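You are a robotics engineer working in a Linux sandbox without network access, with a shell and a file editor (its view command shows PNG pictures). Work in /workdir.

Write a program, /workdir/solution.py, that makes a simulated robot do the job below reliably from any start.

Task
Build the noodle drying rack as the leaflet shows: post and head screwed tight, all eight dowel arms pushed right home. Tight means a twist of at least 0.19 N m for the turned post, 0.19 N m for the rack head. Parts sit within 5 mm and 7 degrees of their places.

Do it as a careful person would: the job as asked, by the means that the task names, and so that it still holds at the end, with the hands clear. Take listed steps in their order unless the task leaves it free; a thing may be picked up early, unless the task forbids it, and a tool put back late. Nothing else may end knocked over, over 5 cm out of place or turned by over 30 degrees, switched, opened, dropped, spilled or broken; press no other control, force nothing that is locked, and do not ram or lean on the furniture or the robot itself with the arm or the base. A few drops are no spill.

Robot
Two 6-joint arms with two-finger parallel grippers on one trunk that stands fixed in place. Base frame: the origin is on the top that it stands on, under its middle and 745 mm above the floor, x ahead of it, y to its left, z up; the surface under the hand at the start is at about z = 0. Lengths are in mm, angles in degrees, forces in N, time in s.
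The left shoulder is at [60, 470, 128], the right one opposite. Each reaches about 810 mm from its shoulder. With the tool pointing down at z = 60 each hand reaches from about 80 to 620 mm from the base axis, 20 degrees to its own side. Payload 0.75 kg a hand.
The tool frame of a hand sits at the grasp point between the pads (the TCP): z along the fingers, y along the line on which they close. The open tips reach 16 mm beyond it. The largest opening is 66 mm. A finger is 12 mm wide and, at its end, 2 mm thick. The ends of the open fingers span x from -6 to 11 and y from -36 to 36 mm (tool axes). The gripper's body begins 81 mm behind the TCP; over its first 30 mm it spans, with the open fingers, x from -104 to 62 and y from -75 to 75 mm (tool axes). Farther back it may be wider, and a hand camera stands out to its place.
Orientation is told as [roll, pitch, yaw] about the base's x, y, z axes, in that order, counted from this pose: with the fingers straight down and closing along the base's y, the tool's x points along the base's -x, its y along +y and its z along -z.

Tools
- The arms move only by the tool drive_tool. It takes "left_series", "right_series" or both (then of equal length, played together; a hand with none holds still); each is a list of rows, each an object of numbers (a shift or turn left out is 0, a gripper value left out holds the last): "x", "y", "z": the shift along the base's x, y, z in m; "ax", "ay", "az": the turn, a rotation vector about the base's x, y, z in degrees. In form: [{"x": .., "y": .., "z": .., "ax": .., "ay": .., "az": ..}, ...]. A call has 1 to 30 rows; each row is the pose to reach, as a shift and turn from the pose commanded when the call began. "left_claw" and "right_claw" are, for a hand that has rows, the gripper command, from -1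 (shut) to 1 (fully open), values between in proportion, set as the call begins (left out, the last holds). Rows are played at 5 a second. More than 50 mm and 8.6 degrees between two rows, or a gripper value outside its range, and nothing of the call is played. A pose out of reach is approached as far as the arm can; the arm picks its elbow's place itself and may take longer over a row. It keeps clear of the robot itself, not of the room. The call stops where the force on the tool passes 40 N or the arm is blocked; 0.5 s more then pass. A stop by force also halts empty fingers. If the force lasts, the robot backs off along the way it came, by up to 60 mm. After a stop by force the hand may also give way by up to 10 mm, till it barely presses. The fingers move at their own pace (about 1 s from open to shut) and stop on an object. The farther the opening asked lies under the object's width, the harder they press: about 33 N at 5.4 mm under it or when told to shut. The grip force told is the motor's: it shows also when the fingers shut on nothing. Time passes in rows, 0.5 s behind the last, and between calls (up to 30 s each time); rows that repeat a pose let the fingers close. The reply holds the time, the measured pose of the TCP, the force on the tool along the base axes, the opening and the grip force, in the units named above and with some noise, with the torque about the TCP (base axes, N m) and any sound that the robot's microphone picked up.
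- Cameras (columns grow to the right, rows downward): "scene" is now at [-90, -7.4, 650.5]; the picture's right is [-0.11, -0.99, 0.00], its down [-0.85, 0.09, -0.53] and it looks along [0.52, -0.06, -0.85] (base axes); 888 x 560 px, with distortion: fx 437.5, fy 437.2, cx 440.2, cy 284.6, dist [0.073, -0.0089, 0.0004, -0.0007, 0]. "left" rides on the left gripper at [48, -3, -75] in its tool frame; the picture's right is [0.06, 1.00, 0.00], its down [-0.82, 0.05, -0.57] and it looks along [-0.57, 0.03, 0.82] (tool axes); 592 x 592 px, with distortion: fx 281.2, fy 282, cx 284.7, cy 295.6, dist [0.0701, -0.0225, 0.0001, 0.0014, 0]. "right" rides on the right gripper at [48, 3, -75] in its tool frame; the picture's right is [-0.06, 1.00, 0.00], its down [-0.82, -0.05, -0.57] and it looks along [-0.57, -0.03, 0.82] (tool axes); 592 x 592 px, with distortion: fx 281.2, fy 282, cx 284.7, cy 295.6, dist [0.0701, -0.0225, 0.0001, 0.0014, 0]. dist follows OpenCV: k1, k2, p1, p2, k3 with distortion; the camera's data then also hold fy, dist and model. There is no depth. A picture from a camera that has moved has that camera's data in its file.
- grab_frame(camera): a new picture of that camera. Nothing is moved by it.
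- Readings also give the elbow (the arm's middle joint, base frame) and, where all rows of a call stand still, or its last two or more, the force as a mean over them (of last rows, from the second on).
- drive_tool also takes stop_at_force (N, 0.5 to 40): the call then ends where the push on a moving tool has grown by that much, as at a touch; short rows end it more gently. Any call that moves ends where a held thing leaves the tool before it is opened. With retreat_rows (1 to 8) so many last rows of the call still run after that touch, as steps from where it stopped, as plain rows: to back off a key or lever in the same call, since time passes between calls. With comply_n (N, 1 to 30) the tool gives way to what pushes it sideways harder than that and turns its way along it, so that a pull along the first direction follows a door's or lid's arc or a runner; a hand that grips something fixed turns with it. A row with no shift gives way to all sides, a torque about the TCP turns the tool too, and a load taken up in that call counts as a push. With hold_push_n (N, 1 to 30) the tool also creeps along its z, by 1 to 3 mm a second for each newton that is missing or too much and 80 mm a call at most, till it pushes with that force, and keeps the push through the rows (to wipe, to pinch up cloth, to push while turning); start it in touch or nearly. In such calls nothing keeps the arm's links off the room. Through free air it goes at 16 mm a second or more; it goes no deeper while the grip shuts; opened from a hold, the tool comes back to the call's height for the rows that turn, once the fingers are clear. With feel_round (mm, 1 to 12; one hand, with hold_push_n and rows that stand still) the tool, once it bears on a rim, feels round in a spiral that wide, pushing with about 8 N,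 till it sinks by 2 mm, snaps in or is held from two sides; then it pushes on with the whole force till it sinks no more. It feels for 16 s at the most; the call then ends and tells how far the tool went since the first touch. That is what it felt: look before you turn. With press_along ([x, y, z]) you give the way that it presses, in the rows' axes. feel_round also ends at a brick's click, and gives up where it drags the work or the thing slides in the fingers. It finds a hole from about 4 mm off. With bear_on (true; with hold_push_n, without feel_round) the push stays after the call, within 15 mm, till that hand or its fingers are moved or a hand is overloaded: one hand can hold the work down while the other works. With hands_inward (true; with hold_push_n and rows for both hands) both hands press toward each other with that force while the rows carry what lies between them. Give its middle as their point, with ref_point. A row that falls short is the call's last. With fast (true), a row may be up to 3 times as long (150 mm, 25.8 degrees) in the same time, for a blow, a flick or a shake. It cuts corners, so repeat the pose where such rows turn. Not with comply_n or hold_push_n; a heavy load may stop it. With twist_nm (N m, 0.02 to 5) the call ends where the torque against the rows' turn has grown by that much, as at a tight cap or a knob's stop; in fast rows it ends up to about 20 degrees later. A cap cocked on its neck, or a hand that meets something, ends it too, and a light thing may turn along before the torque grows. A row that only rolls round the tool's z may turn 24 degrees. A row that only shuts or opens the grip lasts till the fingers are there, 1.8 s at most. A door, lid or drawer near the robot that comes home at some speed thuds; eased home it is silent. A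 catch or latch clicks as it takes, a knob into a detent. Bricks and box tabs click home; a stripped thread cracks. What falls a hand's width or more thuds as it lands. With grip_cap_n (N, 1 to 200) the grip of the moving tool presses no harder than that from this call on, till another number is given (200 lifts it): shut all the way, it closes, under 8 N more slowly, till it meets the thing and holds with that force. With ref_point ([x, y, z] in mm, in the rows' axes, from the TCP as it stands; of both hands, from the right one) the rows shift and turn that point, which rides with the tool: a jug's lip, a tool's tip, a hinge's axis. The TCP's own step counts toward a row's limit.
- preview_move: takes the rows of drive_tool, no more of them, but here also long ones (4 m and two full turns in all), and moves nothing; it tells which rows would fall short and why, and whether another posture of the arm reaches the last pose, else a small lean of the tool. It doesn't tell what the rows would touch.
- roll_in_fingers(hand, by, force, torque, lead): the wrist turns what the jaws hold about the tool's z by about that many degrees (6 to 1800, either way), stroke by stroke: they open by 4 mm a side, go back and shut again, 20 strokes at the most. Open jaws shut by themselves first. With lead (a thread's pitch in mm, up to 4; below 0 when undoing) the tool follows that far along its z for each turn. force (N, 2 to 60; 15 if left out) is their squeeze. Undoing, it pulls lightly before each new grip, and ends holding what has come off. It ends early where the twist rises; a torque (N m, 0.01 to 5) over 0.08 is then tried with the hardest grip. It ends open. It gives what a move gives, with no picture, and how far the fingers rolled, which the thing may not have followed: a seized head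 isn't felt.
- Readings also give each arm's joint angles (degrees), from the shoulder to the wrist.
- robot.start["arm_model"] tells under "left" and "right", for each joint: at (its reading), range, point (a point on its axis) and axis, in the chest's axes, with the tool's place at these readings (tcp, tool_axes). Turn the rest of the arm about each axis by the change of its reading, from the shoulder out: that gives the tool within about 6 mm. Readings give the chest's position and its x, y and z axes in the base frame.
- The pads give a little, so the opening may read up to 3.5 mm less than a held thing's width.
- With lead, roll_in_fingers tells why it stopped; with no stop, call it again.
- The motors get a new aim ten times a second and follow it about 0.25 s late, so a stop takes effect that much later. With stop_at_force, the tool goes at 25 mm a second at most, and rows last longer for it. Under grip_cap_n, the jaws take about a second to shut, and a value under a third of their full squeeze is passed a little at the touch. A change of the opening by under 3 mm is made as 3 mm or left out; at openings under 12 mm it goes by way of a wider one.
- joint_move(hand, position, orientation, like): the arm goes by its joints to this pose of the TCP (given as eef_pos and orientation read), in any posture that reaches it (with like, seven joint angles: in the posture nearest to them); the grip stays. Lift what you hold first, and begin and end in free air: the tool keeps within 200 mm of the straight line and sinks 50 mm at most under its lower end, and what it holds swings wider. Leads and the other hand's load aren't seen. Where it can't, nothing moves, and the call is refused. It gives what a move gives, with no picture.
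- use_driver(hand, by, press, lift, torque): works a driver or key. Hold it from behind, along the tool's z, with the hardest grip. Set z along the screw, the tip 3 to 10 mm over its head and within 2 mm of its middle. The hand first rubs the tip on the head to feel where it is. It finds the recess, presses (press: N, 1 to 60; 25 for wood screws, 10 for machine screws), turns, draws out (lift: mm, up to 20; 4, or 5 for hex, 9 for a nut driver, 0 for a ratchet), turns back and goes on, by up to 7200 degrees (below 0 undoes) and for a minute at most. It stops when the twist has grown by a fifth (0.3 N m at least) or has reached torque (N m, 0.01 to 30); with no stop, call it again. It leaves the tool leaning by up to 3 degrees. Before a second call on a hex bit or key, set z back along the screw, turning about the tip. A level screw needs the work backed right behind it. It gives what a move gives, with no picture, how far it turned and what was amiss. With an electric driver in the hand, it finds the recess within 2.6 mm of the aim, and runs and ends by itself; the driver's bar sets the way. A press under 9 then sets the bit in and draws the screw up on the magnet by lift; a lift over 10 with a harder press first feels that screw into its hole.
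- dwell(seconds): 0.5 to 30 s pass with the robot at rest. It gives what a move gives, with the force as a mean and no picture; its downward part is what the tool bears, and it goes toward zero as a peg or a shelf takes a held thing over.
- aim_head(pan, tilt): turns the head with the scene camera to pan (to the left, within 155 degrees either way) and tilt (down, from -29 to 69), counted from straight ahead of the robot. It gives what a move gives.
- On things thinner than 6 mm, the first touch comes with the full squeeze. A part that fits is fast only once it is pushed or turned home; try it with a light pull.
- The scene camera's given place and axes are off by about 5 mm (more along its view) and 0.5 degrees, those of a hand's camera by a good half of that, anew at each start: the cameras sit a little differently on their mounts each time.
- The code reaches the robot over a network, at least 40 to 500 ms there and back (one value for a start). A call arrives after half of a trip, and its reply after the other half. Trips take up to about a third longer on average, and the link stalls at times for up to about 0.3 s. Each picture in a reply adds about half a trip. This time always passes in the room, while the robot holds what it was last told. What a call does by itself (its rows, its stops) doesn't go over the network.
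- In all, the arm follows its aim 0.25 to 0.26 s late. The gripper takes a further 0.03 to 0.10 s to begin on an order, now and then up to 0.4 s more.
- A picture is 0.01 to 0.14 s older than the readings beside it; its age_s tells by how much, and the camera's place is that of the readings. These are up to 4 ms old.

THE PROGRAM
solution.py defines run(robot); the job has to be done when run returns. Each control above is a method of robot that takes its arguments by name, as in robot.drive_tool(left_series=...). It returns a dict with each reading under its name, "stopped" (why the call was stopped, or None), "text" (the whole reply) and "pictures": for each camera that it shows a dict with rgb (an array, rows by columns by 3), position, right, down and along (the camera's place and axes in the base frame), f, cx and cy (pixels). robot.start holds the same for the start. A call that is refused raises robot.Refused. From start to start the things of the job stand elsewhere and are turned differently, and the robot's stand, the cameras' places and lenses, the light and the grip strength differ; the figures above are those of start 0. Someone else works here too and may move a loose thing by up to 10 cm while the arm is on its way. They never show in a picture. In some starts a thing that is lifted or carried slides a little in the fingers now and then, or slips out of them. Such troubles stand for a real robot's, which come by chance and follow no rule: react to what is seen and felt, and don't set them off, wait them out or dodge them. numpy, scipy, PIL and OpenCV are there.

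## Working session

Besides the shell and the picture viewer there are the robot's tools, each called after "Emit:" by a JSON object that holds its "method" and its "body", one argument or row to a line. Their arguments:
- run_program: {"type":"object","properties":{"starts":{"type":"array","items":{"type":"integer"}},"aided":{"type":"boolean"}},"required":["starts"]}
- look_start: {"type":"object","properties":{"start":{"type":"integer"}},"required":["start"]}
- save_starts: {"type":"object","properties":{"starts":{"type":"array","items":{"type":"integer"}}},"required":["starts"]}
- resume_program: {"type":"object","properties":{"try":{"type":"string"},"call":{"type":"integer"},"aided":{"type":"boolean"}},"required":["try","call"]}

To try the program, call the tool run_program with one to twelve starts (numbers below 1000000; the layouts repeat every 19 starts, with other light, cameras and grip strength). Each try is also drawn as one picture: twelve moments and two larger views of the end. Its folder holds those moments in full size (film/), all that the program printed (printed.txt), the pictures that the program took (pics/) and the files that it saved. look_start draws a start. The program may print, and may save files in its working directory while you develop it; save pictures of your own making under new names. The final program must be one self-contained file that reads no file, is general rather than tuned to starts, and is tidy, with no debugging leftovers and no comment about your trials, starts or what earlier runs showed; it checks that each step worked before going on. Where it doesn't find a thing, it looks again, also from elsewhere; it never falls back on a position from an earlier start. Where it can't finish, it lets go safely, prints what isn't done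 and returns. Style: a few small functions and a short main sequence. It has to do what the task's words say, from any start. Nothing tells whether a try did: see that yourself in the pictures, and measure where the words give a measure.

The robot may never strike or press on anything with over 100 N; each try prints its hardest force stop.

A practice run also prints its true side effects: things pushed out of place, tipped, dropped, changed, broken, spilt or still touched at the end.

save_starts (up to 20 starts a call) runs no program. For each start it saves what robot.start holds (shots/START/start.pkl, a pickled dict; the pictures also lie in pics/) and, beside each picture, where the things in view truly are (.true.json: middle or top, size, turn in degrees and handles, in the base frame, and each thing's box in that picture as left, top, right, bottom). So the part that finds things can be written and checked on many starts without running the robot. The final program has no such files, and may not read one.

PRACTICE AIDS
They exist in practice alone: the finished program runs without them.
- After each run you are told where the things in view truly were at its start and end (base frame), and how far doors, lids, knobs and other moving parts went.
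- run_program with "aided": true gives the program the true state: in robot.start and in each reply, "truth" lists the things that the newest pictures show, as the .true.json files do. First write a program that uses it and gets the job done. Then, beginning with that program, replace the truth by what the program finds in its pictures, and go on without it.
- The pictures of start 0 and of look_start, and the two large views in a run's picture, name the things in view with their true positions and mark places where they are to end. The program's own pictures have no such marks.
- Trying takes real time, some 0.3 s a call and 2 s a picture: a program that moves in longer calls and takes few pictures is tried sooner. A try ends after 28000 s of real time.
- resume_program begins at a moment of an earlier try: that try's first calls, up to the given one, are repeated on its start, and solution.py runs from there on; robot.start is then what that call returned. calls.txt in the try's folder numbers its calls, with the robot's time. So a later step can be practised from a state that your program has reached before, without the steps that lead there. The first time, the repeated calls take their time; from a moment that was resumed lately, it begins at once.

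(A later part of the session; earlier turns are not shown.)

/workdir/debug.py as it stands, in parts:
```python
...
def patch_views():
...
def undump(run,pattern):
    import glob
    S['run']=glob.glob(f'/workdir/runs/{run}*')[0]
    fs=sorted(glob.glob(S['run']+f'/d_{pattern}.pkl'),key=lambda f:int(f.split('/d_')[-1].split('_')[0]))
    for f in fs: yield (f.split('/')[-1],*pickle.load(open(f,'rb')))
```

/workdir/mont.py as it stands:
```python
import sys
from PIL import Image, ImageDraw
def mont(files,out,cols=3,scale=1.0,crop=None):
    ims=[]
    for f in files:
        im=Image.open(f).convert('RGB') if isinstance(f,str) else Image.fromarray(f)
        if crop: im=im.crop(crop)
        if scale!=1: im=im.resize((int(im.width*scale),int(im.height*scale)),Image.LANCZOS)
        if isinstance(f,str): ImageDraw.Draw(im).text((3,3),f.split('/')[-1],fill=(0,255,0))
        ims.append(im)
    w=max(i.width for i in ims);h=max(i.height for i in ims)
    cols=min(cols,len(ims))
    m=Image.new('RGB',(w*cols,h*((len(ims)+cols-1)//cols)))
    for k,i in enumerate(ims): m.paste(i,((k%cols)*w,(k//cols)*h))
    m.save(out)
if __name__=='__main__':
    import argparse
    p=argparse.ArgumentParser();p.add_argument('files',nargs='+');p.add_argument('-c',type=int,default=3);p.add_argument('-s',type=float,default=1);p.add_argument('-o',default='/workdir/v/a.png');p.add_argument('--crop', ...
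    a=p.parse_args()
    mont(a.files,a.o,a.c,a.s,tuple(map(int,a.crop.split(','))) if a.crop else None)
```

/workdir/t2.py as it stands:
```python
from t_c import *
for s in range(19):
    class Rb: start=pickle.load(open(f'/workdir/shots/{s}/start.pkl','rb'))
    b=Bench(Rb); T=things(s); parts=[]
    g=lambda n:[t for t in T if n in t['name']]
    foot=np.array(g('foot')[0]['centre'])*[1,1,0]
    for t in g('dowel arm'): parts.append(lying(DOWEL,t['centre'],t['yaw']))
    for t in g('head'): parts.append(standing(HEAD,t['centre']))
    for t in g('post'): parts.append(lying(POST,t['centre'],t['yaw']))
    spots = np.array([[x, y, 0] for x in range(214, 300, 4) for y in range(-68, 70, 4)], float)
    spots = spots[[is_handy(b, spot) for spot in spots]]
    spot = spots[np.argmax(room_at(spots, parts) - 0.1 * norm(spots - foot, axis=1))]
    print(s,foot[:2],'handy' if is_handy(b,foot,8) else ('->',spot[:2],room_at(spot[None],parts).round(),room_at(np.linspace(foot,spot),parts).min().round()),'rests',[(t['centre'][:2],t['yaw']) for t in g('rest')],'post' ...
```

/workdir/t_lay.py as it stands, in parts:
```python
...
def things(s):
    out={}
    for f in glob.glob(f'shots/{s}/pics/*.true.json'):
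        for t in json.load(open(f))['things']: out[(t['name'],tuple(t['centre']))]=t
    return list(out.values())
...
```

View /workdir/start0/pics/000_scene.png

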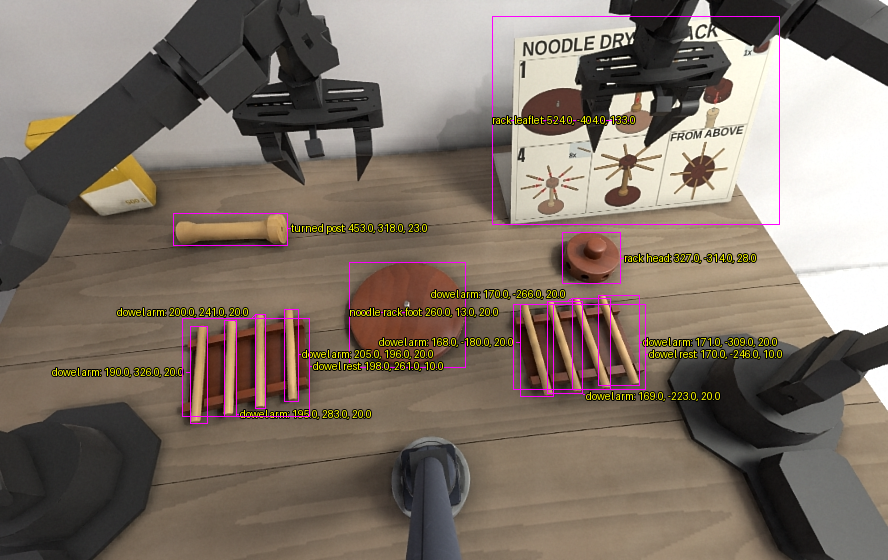

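```bash
cd /workdir && ls runs | tail -12; cat t_lay.py t_plan.py; python t2.py 2>/dev/null | head -40
```

```text
026_start0
026_start6
027_start0
028_start0
029_start0
030_start0
031_start0
032_start0
033_start1
033_start15
033_start9
034_start9
import json,glob,numpy as np,cv2,pickle
from mont import mont
ims=[]
def things(s):
    out={}
    for f in glob.glob(f'shots/{s}/pics/*.true.json'):
        for t in json.load(open(f))['things']: out[(t['name'],tuple(t['centre']))]=t
    return list(out.values())
def rect(t):
    a=np.radians(t['yaw']); u=np.array([np.cos(a),np.sin(a)]); v=np.array([-u[1],u[0]]); c=np.array(t['centre'][:2]); l,w=t['size'][:2]
    if t['name']=='turned post': l,w=189,40
    return np.array([c+u*l/2*i+v*w/2*j for i,j in((1,1),(1,-1),(-1,-1),(-1,1))])
if __name__=='__main__':
  for s in range(19):
    im=np.full((260,400,3),255,np.uint8); P=lambda p:(int(200-p[1]*.3),int(235-p[0]*.3))
    T=things(s); rests=[rect(t) for t in T if t['name']=='dowel rest' or t['name']=='dowel arm']
    for t in T:
        if t['name'] in('noodle rack foot','rack head'): cv2.circle(im,P(t['centre']),int(t['size'][0]*.15),(180,0,0),1)
        else: cv2.polylines(im,[np.array([P(p) for p in rect(t)])],True,(0,0,0),1)
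    best=None
    for x in range(200,330,5):
        for y in range(-150,150,3):
            cl=min(-cv2.pointPolygonTest(r.astype(np.float32),(x,y),True) for r in rests)-95
            if cl<8: continue
            c=max(np.hypot(x-60,y-470)-514,np.hypot(x-60,y+470)-485)
            if best is None or c<best[0]: best=(round(c),x,y,round(cl))
    cv2.circle(im,P(best[1:3]),28,(0,160,0),1)
    for y in(470,-470): cv2.circle(im,P((60,y)),5,(0,0,255),-1)
    cv2.putText(im,str(s)+' '+str(best),(3,255),0,.45,(0,0,0)); ims.append(im)
    st=pickle.load(open(f'shots/{s}/start.pkl','rb')); print(s,best,st['left_orientation'],st['right_orientation'],st['arm_model']['left']['point'][0],st['arm_model']['right']['point'][0],st['chest position'])
  mont(ims,'v/a.png',4)
import os; os.environ['OMP_NUM_THREADS']='1'
from task import *
from t_lay import things
import pickle
def boxdist(P,t):
    q=apply(inv(motion(t['centre'],Z*t['yaw'])),P); d=np.abs(q)-np.array(t['size'])/2
    return (norm(np.maximum(d,0),axis=1)+np.minimum(d.max(axis=1),0)).min()
G=np.array(BODY.tolist()+[[x,y,z] for x in(-35,35,65) for y in(-30,30) for z in(-130,-160,-200)])
for s in range(19):
    class Rb: start=pickle.load(open(f'/workdir/shots/{s}/start.pkl','rb'))
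    b=Bench(Rb); T=things(s); obs=[t for t in T if 'leaf' in t['name'] or 'sem' in t['name']]
    view=View(Rb.start['pictures']['scene'],b.mount); out=[]
    for t in T:
        c=np.array(t['centre'],float); arm=b.nearest(c)
        if t['name']=='dowel arm':
            angle=wrap(t['yaw'],180)+180
            options=[(lying(DOWEL,c,angle+flip),lean) for lean in(25,15,35,5) for flip in(0,180)]
            e=[arm.ease(dowel_grasp(*o)) for o in options]; i=int(np.argmax(e)); out.append(f'{i}:{e[i]:.0f}')
        if t['name']=='rack head':
            poses=[hand_pose(c*[1,1,0]+Z*48,-arm.side*f,25) for f in(50,80,20)]; e=[arm.ease(p) for p in poses]; i=int(np.argmax(e))
            out.append(f'head {i}:{e[i]:.0f} clear {min([boxdist(apply(poses[i],G),o) for o in obs]+[99]):.0f}')
    p=loose(view,POST)
    if p:
        part=p[0]; arm=b.nearest(part.middle); poses=[hand_pose(part.at(105)+Z*2,bearing(-part.axis),lean) for lean in(15,25,5,35)]; e=[arm.ease(p) for p in poses]; i=int(np.argmax(e))
        out.append(f'post {i}:{e[i]:.0f} {arm.posture(poses[i])} clear {[round(min([boxdist(apply(q,G),o) for o in obs]+[99])) for q in poses]}')
    print(s,' '.join(out))
0 [260.  13.] ('->', array([250.,  32.]), array([40.]), np.float64(40.0)) rests [([170.0, -246.0], -89.0), ([198.0, 261.0], -84.0)] post [[453.0, 318.0]] head [[327.0, -314.0]]
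1 [203.  40.] ('->', array([214.,  32.]), array([28.]), np.float64(22.0)) rests [([159.0, -177.0], -96.0), ([184.0, 248.0], -97.0)] post [[562.0, 317.0]] head [[338.0, -219.0]]
2 [268.  41.] handy rests [([259.0, -289.0], -70.0), ([176.0, 272.0], -99.0)] post [[368.0, 283.0]] head [[421.0, -374.0]]
3 [194.  15.] ('->', array([214., -20.]), array([40.]), np.float64(31.0)) rests [([100.0, -249.0], -74.0), ([129.0, 245.0], -104.0)] post [[364.0, 432.0]] head [[283.0, -248.0]]
4 [245. -58.] handy rests [([252.0, -308.0], -125.0), ([216.0, 225.0], -72.0)] post [[548.0, 282.0]] head [[422.0, -324.0]]
5 [251.  -2.] ('->', array([242., -28.]), array([40.]), np.float64(40.0)) rests [([116.0, 252.0], -124.0), ([103.0, -279.0], -90.0)] post [[416.0, 235.0]] head [[270.0, -363.0]]
6 [252.  39.] handy rests [([175.0, -277.0], -72.0), ([183.0, 256.0], -79.0)] post [[418.0, 305.0]] head [[346.0, -233.0]]
7 [227.  10.] ('->', array([218.,  20.]), array([40.]), np.float64(40.0)) rests [([156.0, -242.0], -99.0), ([199.0, 289.0], -112.0)] post [[516.0, 237.0]] head [[400.0, -331.0]]
8 [264.  54.] handy rests [([201.0, -226.0], -82.0), ([255.0, 333.0], -101.0)] post [[472.0, 385.0]] head [[454.0, -244.0]]
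9 [ 321. -138.] ('->', array([214., -68.]), array([37.]), np.float64(37.0)) rests [([238.0, -394.0], -72.0), ([243.0, 167.0], -119.0)] post [[565.0, 297.0]] head [[393.0, -388.0]]
10 [176.  18.] ('->', array([218.,  20.]), array([37.]), np.float64(30.0)) rests [([146.0, -228.0], -90.0), ([139.0, 260.0], -124.0)] post [[412.0, 241.0]] head [[284.0, -320.0]]
11 [238.  -7.] ('->', array([230., -24.]), array([40.]), np.float64(40.0)) rests [([201.0, -278.0], -109.0), ([215.0, 268.0], -118.0)] post [[498.0, 409.0]] head [[365.0, -265.0]]
12 [217.  10.] ('->', array([218.,  20.]), array([40.]), np.float64(40.0)) rests [([163.0, -266.0], -111.0), ([159.0, 269.0], -110.0)] post [[415.0, 338.0]] head [[320.0, -270.0]]
13 [276. -54.] handy rests [([280.0, 209.0], -86.0), ([298.0, -317.0], -72.0)] post [[307.0, 332.0]] head [[447.0, -243.0]]
14 [210. -21.] handy rests [([160.0, -287.0], -65.0), ([173.0, 233.0], -83.0)] post [[374.0, 352.0]] head [[328.0, -265.0]]
15 [535. 260.] ('->', array([218.,  20.]), array([5.]), np.float64(-49.0)) rests [([297.0, -205.0], -97.0), ([193.0, 210.0], -93.0)] post [[396.0, 499.0]] head [[464.0, -247.0]]
16 [209.  18.] handy rests [([231.0, -214.0], -96.0), ([209.0, 257.0], -76.0)] post [[385.0, 442.0]] head [[382.0, -185.0]]
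17 [227.  17.] handy rests [([140.0, -254.0], -117.0), ([69.0, 237.0], -92.0)] post [[292.0, 390.0]] head [[308.0, -240.0]]
18 [281. -12.] ('->', array([266., -40.]), array([40.]), np.float64(40.0)) rests [([253.0, -296.0], -52.0), ([139.0, 257.0], -80.0)] post [[522.0, 341.0]] head [[418.0, -258.0]]
```

```bash
cd /workdir && grep -n -E "Trouble|!|~|== step|  T (dowel arm|turned|rack head)" runs/033_start9/printed.txt | cut -c1-170 | awk 'NR<=150'
```

```text
1:== step 0 call 0 t None cpu 0
4:== step 1 call 53 t 115.2 cpu 19
12:== step 1 call 70 t 146.4 cpu 20
14:== step 2 call 74 t 154.2 cpu 20
21:[94]      T turned post [217, -64, 155] yaw 1 tilt 0 [60, 249] 
28:[104]      T turned post [218, -65, 161] yaw 1 tilt 1 [66, 256] 
34:[115]      T turned post [217, -65, 126] yaw 1 tilt 0 [31, 220] 
35:== step 2 call 117 t 212.5 cpu 23
43:[161]   ! stopped in row 5 (right hand): the torque grew by the amount asked; the commanded pose is now the measured one
46:== step 2 call 175 t 319.9 cpu 24
48:== step 3 call 179 t 327.8 cpu 24
51:[181]      T turned post [215, -66, 121] yaw 0 tilt 0 [26, 215] 
56:[197]      T rack head [213, -66, 266] yaw -161 tilt 0 [239, 294] 
61:[205]      T rack head [215, -66, 234] yaw -161 tilt 0 [206, 261] 
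62:== step 3 call 207 t 362.3 cpu 25
71:[252]   ! stopped in row 6 (right hand): the torque grew by the amount asked; the commanded pose is now the measured one
74:== step 3 call 267 t 460.2 cpu 25
77:== step 4 call 271 t 468.3 cpu 26
81:[273]      T turned post [216, -69, 121] yaw -2 tilt 0 [26, 215] 
82:[273]      T rack head [216, -69, 229] yaw -162 tilt 0 [201, 256] 
87:== step 4 call 285 t 487.3 cpu 26
92:[290]      T turned post [215, -66, 121] yaw -21 tilt 0 [26, 215] 
93:[290]      T rack head [215, -66, 229] yaw -180 tilt 0 [201, 256] 
98:[310]      T dowel arm [275, 225, 20] yaw -29 tilt 12 [13, 27] 
99:[310]      T dowel arm [254, 187, 20] yaw -29 tilt 12 [13, 27] 
100:[310]      T dowel arm [233, 150, 20] yaw -29 tilt 12 [13, 27] 
101:[310]      T dowel arm [283, 544, 321] yaw -60 tilt 18 [307, 335] r 613.8 az 84
103:[315]   ! stopped in row 5 (right hand): the held thing left the tool; the commanded pose is now the measured one
104:Trouble: the dowel slipped out of the right hand
105:== step 4 call 329 t 567.5 cpu 28
109:[331]      T dowel arm [212, 110, 20] yaw -29 tilt 15 [12, 27] 
110:[331]      T dowel arm [213, -333, 20] yaw 19 tilt 15 [12, 27] 
115:[350]      T dowel arm [285, 542, 320] yaw -60 tilt 16 [307, 334] r 612.0 az 83
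119:[367]      T dowel arm [214, 89, 217] yaw -90 tilt 15 [209, 225] r 155.0 az 90
120:[367]      T dowel arm [215, -221, 215] yaw 90 tilt 15 [207, 222] r 155.0 az -90
131:[381]      T dowel arm [218, 33, 216] yaw -91 tilt 15 [207, 225] r 98.0 az 90
132:[381]      T dowel arm [218, -163, 216] yaw 91 tilt 16 [207, 225] r 98.0 az -90
133:[381]      T turned post [218, -65, 121] yaw -21 tilt 0 [26, 215] 
134:[381]      T rack head [218, -65, 229] yaw -180 tilt 0 [201, 256] 
135:== step 4 call 385 t 646.9 cpu 30
138:[393]      T dowel arm [218, 34, 214] yaw -90 tilt 15 [203, 225] r 99.0 az 90
139:[393]      T dowel arm [219, -163, 214] yaw 91 tilt 15 [203, 225] r 98.0 az -89
145:== step 4 call 415 t 701.5 cpu 31
149:[420]      T dowel arm [148, 3, 214] yaw -46 tilt 15 [203, 225] r 97.6 az 135
150:[420]      T dowel arm [286, -135, 214] yaw 135 tilt 15 [203, 225] r 97.6 az -45
151:[420]      T turned post [217, -66, 121] yaw 24 tilt 0 [26, 215] 
152:[420]      T rack head [217, -66, 229] yaw -135 tilt 0 [201, 256] 
159:[449]      T dowel arm [275, 227, 20] yaw -29 tilt 13 [13, 27] 
160:[449]      T dowel arm [255, 189, 20] yaw -29 tilt 13 [13, 27] 
161:[449]      T dowel arm [285, 542, 319] yaw -60 tilt 12 [306, 332] r 611.8 az 84
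165:[464]      T dowel arm [217, 89, 219] yaw -90 tilt 13 [211, 227] r 155.0 az 90
166:[464]      T dowel arm [218, -221, 217] yaw 90 tilt 11 [209, 224] r 155.0 az -90
167:[464]      T dowel arm [244, -413, 20] yaw 18 tilt 12 [13, 27] 
168:[464]      T dowel arm [258, -454, 20] yaw 18 tilt 12 [13, 27] 
179:[478]      T dowel arm [288, -134, 214] yaw 136 tilt 15 [203, 225] r 97.6 az -44
180:[478]      T dowel arm [219, -164, 217] yaw 91 tilt 14 [208, 225] r 98.0 az -89
181:== step 4 call 482 t 808.4 cpu 35
189:== step 4 call 512 t 863.8 cpu 36
193:[517]      T dowel arm [120, -66, 214] yaw 0 tilt 15 [203, 225] r 98.0 az 180
194:[517]      T dowel arm [316, -66, 214] yaw -180 tilt 15 [203, 225] r 98.0 az 0
195:[517]      T turned post [218, -66, 121] yaw 69 tilt 0 [26, 215] 
196:[517]      T rack head [218, -66, 229] yaw -90 tilt 0 [201, 256] 
201:[537]   ! stopped in row 1 (left hand): the held thing left the tool; the commanded pose is now the measured one
202:Trouble: the dowel slipped out of the left hand
203:== step 4 call 541 t 919.5 cpu 38
206:[543]      T dowel arm [277, 228, 20] yaw -29 tilt 15 [13, 27] 
207:[543]      T dowel arm [235, 189, 22] yaw -77 tilt 169 [5, 38] 
215:[573]      T dowel arm [282, 229, 20] yaw -30 tilt 15 [12, 27] 
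216:[573]      T dowel arm [283, 544, 325] yaw -60 tilt 167 [302, 347] r 613.5 az 84
220:[587]      T dowel arm [220, 88, 219] yaw -89 tilt 174 [205, 233] r 154.0 az 89
221:[587]      T dowel arm [218, -220, 216] yaw 90 tilt 13 [207, 224] r 154.0 az -90
234:[601]      T dowel arm [223, 46, 221] yaw -87 tilt 163 [197, 245] r 119.0 az 91
235:[601]      T dowel arm [154, -6, 214] yaw -42 tilt 15 [203, 225] r 98.4 az 137
236:[601]      T dowel arm [128, -77, 214] yaw 2 tilt 15 [203, 225] r 98.1 az -178
237:[601]      T dowel arm [324, -67, 214] yaw -177 tilt 15 [203, 225] r 98.2 az 4
238:[601]      T dowel arm [299, -139, 214] yaw 137 tilt 15 [203, 225] r 98.4 az -42
239:[601]      T dowel arm [232, -192, 217] yaw 93 tilt 16 [208, 226] r 119.2 az -87
240:[601]      T turned post [226, -73, 121] yaw 72 tilt 0 [26, 215] 
241:[601]      T rack head [226, -73, 229] yaw -87 tilt 0 [201, 256] 
242:[603]   ~ heard: thud
243:== step 4 call 605 t 1016.8 cpu 42
246:[613]      T dowel arm [211, 57, 22] yaw -84 tilt 104 [4, 40] 
247:[613]      T dowel arm [236, -204, 19] yaw 93 tilt 19 [-2, 40] 
254:[642]      T dowel arm [285, 544, 318] yaw -60 tilt 17 [299, 337] r 619.8 az 85
259:Trouble: the dowel does not sit in the hand as it should
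261:[659]      T dowel arm [285, 228, 218] yaw -31 tilt 16 [202, 234] r 342.9 az 80
262:[659]      T dowel arm [209, 57, 10] yaw -86 tilt 103 [-1, 21] 
263:[659]      T dowel arm [155, -52, 328] yaw -40 tilt 34 [299, 358] r 92.5 az 141
264:[659]      T dowel arm [129, -116, 351] yaw 1 tilt 6 [339, 362] r 98.2 az -176
265:[659]      T dowel arm [325, -106, 350] yaw -175 tilt 7 [338, 362] r 98.1 az 2
266:[659]      T dowel arm [300, -176, 375] yaw 139 tilt 11 [355, 395] r 98.4 az -42
267:[659]      T dowel arm [237, -249, 216] yaw 93 tilt 20 [193, 239] r 139.4 az -86
268:[659]      T turned post [229, -146, 264] yaw 71 tilt 20 [163, 364] 
269:[659]      T rack head [227, -110, 366] yaw -87 tilt 20 [324, 407] 
270:== step 4 call 678 t 1145.9 cpu 47
272:[680]      T dowel arm [287, 228, 20] yaw -31 tilt 15 [12, 27] 
273:[680]      T dowel arm [202, 86, 11] yaw -86 tilt 102 [-1, 23] 
274:[680]      T dowel arm [314, -339, 447] yaw -73 tilt 28 [423, 471] 
275:[680]      T dowel arm [257, -383, 463] yaw -30 tilt 4 [452, 474] 
276:[680]      T dowel arm [168, -255, 6] yaw 138 tilt 138 [-3, 14] 
277:[680]      T turned post [332, -451, 373] yaw 41 tilt 14 [273, 473] 
279:[683]      T dowel arm [314, -339, 442] yaw -73 tilt 31 [415, 469] 
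280:[683]      T turned post [329, -455, 373] yaw 41 tilt 17 [273, 473] 
282:[686]      T turned post [329, -453, 374] yaw 41 tilt 15 [274, 474] 
284:[690]      T dowel arm [311, -342, 428] yaw -72 tilt 37 [393, 462] 
285:[690]      T dowel arm [255, -382, 455] yaw -30 tilt 10 [442, 468] 
286:[690]      T turned post [324, -465, 373] yaw 39 tilt 24 [273, 473] 
287:[692]   ~ heard: thud, thud, thud
288:[693]   ~ heard: thud, thud
290:[695]      T dowel arm [19, -74, 6] yaw -118 tilt 105 [-2, 13] 
291:[695]      T dowel arm [411, -153, 6] yaw -94 tilt 8 [-1, 13] 
292:[695]      T dowel arm [397, -425, 6] yaw 48 tilt 85 [0, 13] 
293:[695]      T dowel arm [124, -272, 6] yaw 140 tilt 76 [-1, 13] 
294:[695]      T dowel arm [244, -460, 20] yaw 32 tilt 0 [14, 26] 
295:[695]      T turned post [340, -316, 121] yaw -26 tilt 0 [26, 215] 
296:[695]      T rack head [340, -316, 229] yaw 175 tilt 0 [201, 256] 
300:Trouble: the head is not to be seen on the post
301:== step 4 call 696 t 1180.1 cpu 47
304:[698]      T dowel arm [127, -653, 6] yaw -115 tilt 163 [-1, 14] 
309:== step 4 call 712 t 1211.9 cpu 48
314:[717]      T dowel arm [203, 97, 11] yaw -90 tilt 102 [-1, 24] 
315:[717]      T turned post [223, -70, 121] yaw -23 tilt 0 [26, 215] 
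316:[717]      T rack head [223, -70, 229] yaw 178 tilt 0 [201, 256] 
321:[737]      T dowel arm [284, 542, 316] yaw -60 tilt 103 [297, 335] r 616.0 az 84
323:Trouble: the dowel is not where it was
324:[739]      T dowel arm [205, 94, 212] yaw -90 tilt 104 [200, 223] r 166.0 az 96
325:== step 4 call 752 t 1290.4 cpu 50
333:[773]      T dowel arm [283, 542, 318] yaw -60 tilt 103 [301, 335] r 615.9 az 84
336:Trouble: the right hand has not got the dowel
337:== step 4 call 793 t 1364.9 cpu 53
341:[795]      T dowel arm [205, 96, 12] yaw -91 tilt 104 [3, 21] 
346:[815]      T dowel arm [283, 542, 320] yaw -60 tilt 103 [304, 336] r 615.9 az 84
348:Trouble: the dowel is not where it was
349:[817]      T dowel arm [207, 95, 212] yaw -91 tilt 105 [203, 220] r 166.8 az 96
350:== step 4 call 830 t 1436.2 cpu 55
354:[832]      T dowel arm [207, 96, 12] yaw -92 tilt 105 [4, 20] 
361:Trouble: the right hand has not got the dowel
362:== step 4 call 871 t 1509.8 cpu 57
366:[873]      T dowel arm [206, 97, 12] yaw -91 tilt 102 [-1, 24] 
367:[873]      T dowel arm [18, -73, 6] yaw -120 tilt 121 [-2, 14] 
372:[892]      T dowel arm [285, 541, 314] yaw -60 tilt 104 [289, 338] r 615.1 az 84
374:Trouble: the right hand has not got the dowel
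375:== step 4 call 911 t 1582.2 cpu 59
379:[913]      T dowel arm [17, -72, 6] yaw -121 tilt 135 [-3, 14] 
384:[934]      T dowel arm [285, 541, 321] yaw -59 tilt 101 [302, 340] r 615.1 az 84
386:[941]   ! stopped in row 5 (right hand): the held thing left the tool; the commanded pose is now the measured one
387:Trouble: the dowel slipped out of the right hand
388:== step 4 call 955 t 1661.2 cpu 61
392:[957]      T dowel arm [85, -240, 6] yaw 140 tilt 68 [-2, 14] 
393:[957]      T dowel arm [244, -460, 20] yaw 32 tilt 15 [12, 27] 
```

```bash
cd /workdir && cat x3.py; cut -c1-200 runs/034_start9/printed.txt | head -70
```

```text
import numpy as np
def run(robot):
    def show(r,tag):
        print(tag,'t',r['time_s'],r['right_eef_pos'],'w',r['right_width'],'F',r['right_grip_force'],r['stopped'] and r['stopped'][:70],[l for l in r['text'].split('\n') if 'heard' in l])
    def truth():
        robot.grab_frame(camera='right'); T=robot.dwell(seconds=0.5)['truth']
        print('     ',[(t['centre'],t['yaw'],t['foot_top_z']) for t in T if t['name']=='dowel arm' and abs(t['centre'][1]+332)<25])
    show(robot.start,'start'); truth()
    for i in range(12):
        r=robot.drive_tool(right_series=[dict(z=0.005),dict(z=0.01)]); show(r,i); truth()
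start t 535.1 [191.1, -335.8, 30.0] w 10.6 F 31.1 None []
      [([217.0, -332.0, 20.0], 18.0, [13.0, 27.0])]
0 t 537.7 [187.9, -340.1, 34.4] w 11.6 F 0.8 None []
      [([214.0, -335.0, 23.0], 19.0, [13.0, 34.0])]
1 t 540.4 [188.0, -339.8, 44.3] w 10.4 F 30.7 None []
      [([214.0, -335.0, 34.0], 19.0, [23.0, 44.0])]
2 t 543.1 [188.0, -339.7, 53.6] w 10.4 F 30.5 None []
      [([214.0, -335.0, 43.0], 19.0, [32.0, 53.0])]
3 t 545.9 [188.2, -339.2, 63.6] w 10.4 F 31.2 None []
      [([214.0, -335.0, 53.0], 19.0, [42.0, 63.0])]
4 t 548.6 [188.6, -338.9, 73.8] w 10.4 F 31.2 None []
      [([214.0, -334.0, 63.0], 19.0, [52.0, 74.0])]
5 t 551.3 [188.9, -338.8, 83.6] w 10.4 F 31.1 None []
      [([214.0, -334.0, 73.0], 19.0, [62.0, 84.0])]
6 t 554.0 [188.6, -339.1, 93.1] w 10.4 F 31.1 None []
      [([214.0, -335.0, 83.0], 19.0, [72.0, 93.0])]
7 t 556.7 [188.8, -339.0, 103.4] w 10.4 F 30.3 None []
      [([214.0, -335.0, 93.0], 19.0, [82.0, 104.0])]
8 t 559.4 [189.1, -338.8, 113.4] w 10.4 F 31.3 None []
      [([214.0, -334.0, 103.0], 19.0, [92.0, 114.0])]
9 t 562.1 [189.8, -338.3, 123.5] w 10.4 F 31.0 None []
      [([214.0, -334.0, 113.0], 19.0, [102.0, 124.0])]
10 t 564.8 [189.8, -338.2, 133.4] w 10.4 F 31.1 None []
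      [([215.0, -334.0, 123.0], 19.0, [112.0, 134.0])]
11 t 567.5 [190.2, -338.0, 143.0] w 10.4 F 30.7 None []
      [([214.0, -334.0, 133.0], 19.0, [122.0, 144.0])]
```

```bash
cd /workdir && cat > t5.py <<'E'
from t_c import *
import debug
debug.patch_views()
ims=[]
for name,view,part,around in debug.undump('033_start15','*_hover'):
    if part.shape.name=='dowel': ims.append(view.rgb.astype(np.uint8))
mont(ims[:2]+ims[-2:],'v/a.png',2)
print([t for t in things(0) if t['name']=='dowel rest'])
print([ (t['name'],t['centre'],t['size']) for t in things(0) if 'dowel' not in t['name']])
E
python t5.py
```

```text
[{'name': 'dowel rest', 'centre': [170.0, -246.0, 10.0], 'size': [170.0, 112.0, 20.0], 'yaw': -89.0, 'tilt': 0, 'foot_top_z': [0.0, 20.0]}, {'name': 'dowel rest', 'centre': [198.0, 261.0, 10.0], 'size': [170.0, 112.0, 20.0], 'yaw': -84.0, 'tilt': 0, 'foot_top_z': [0.0, 20.0], 'box': [401, -14, 595, 29]}]
[('noodle rack foot', [260.0, 13.0, 20.0], [190.0, 190.0, 40.0]), ('turned post', [453.0, 318.0, 23.0], [52.0, 52.0, 189.0]), ('rack head', [327.0, -314.0, 28.0], [90.0, 90.0, 55.0]), ('rack leaflet', [524.0, -404.0, 133.0], [420.0, 193.0, 265.0])]
```

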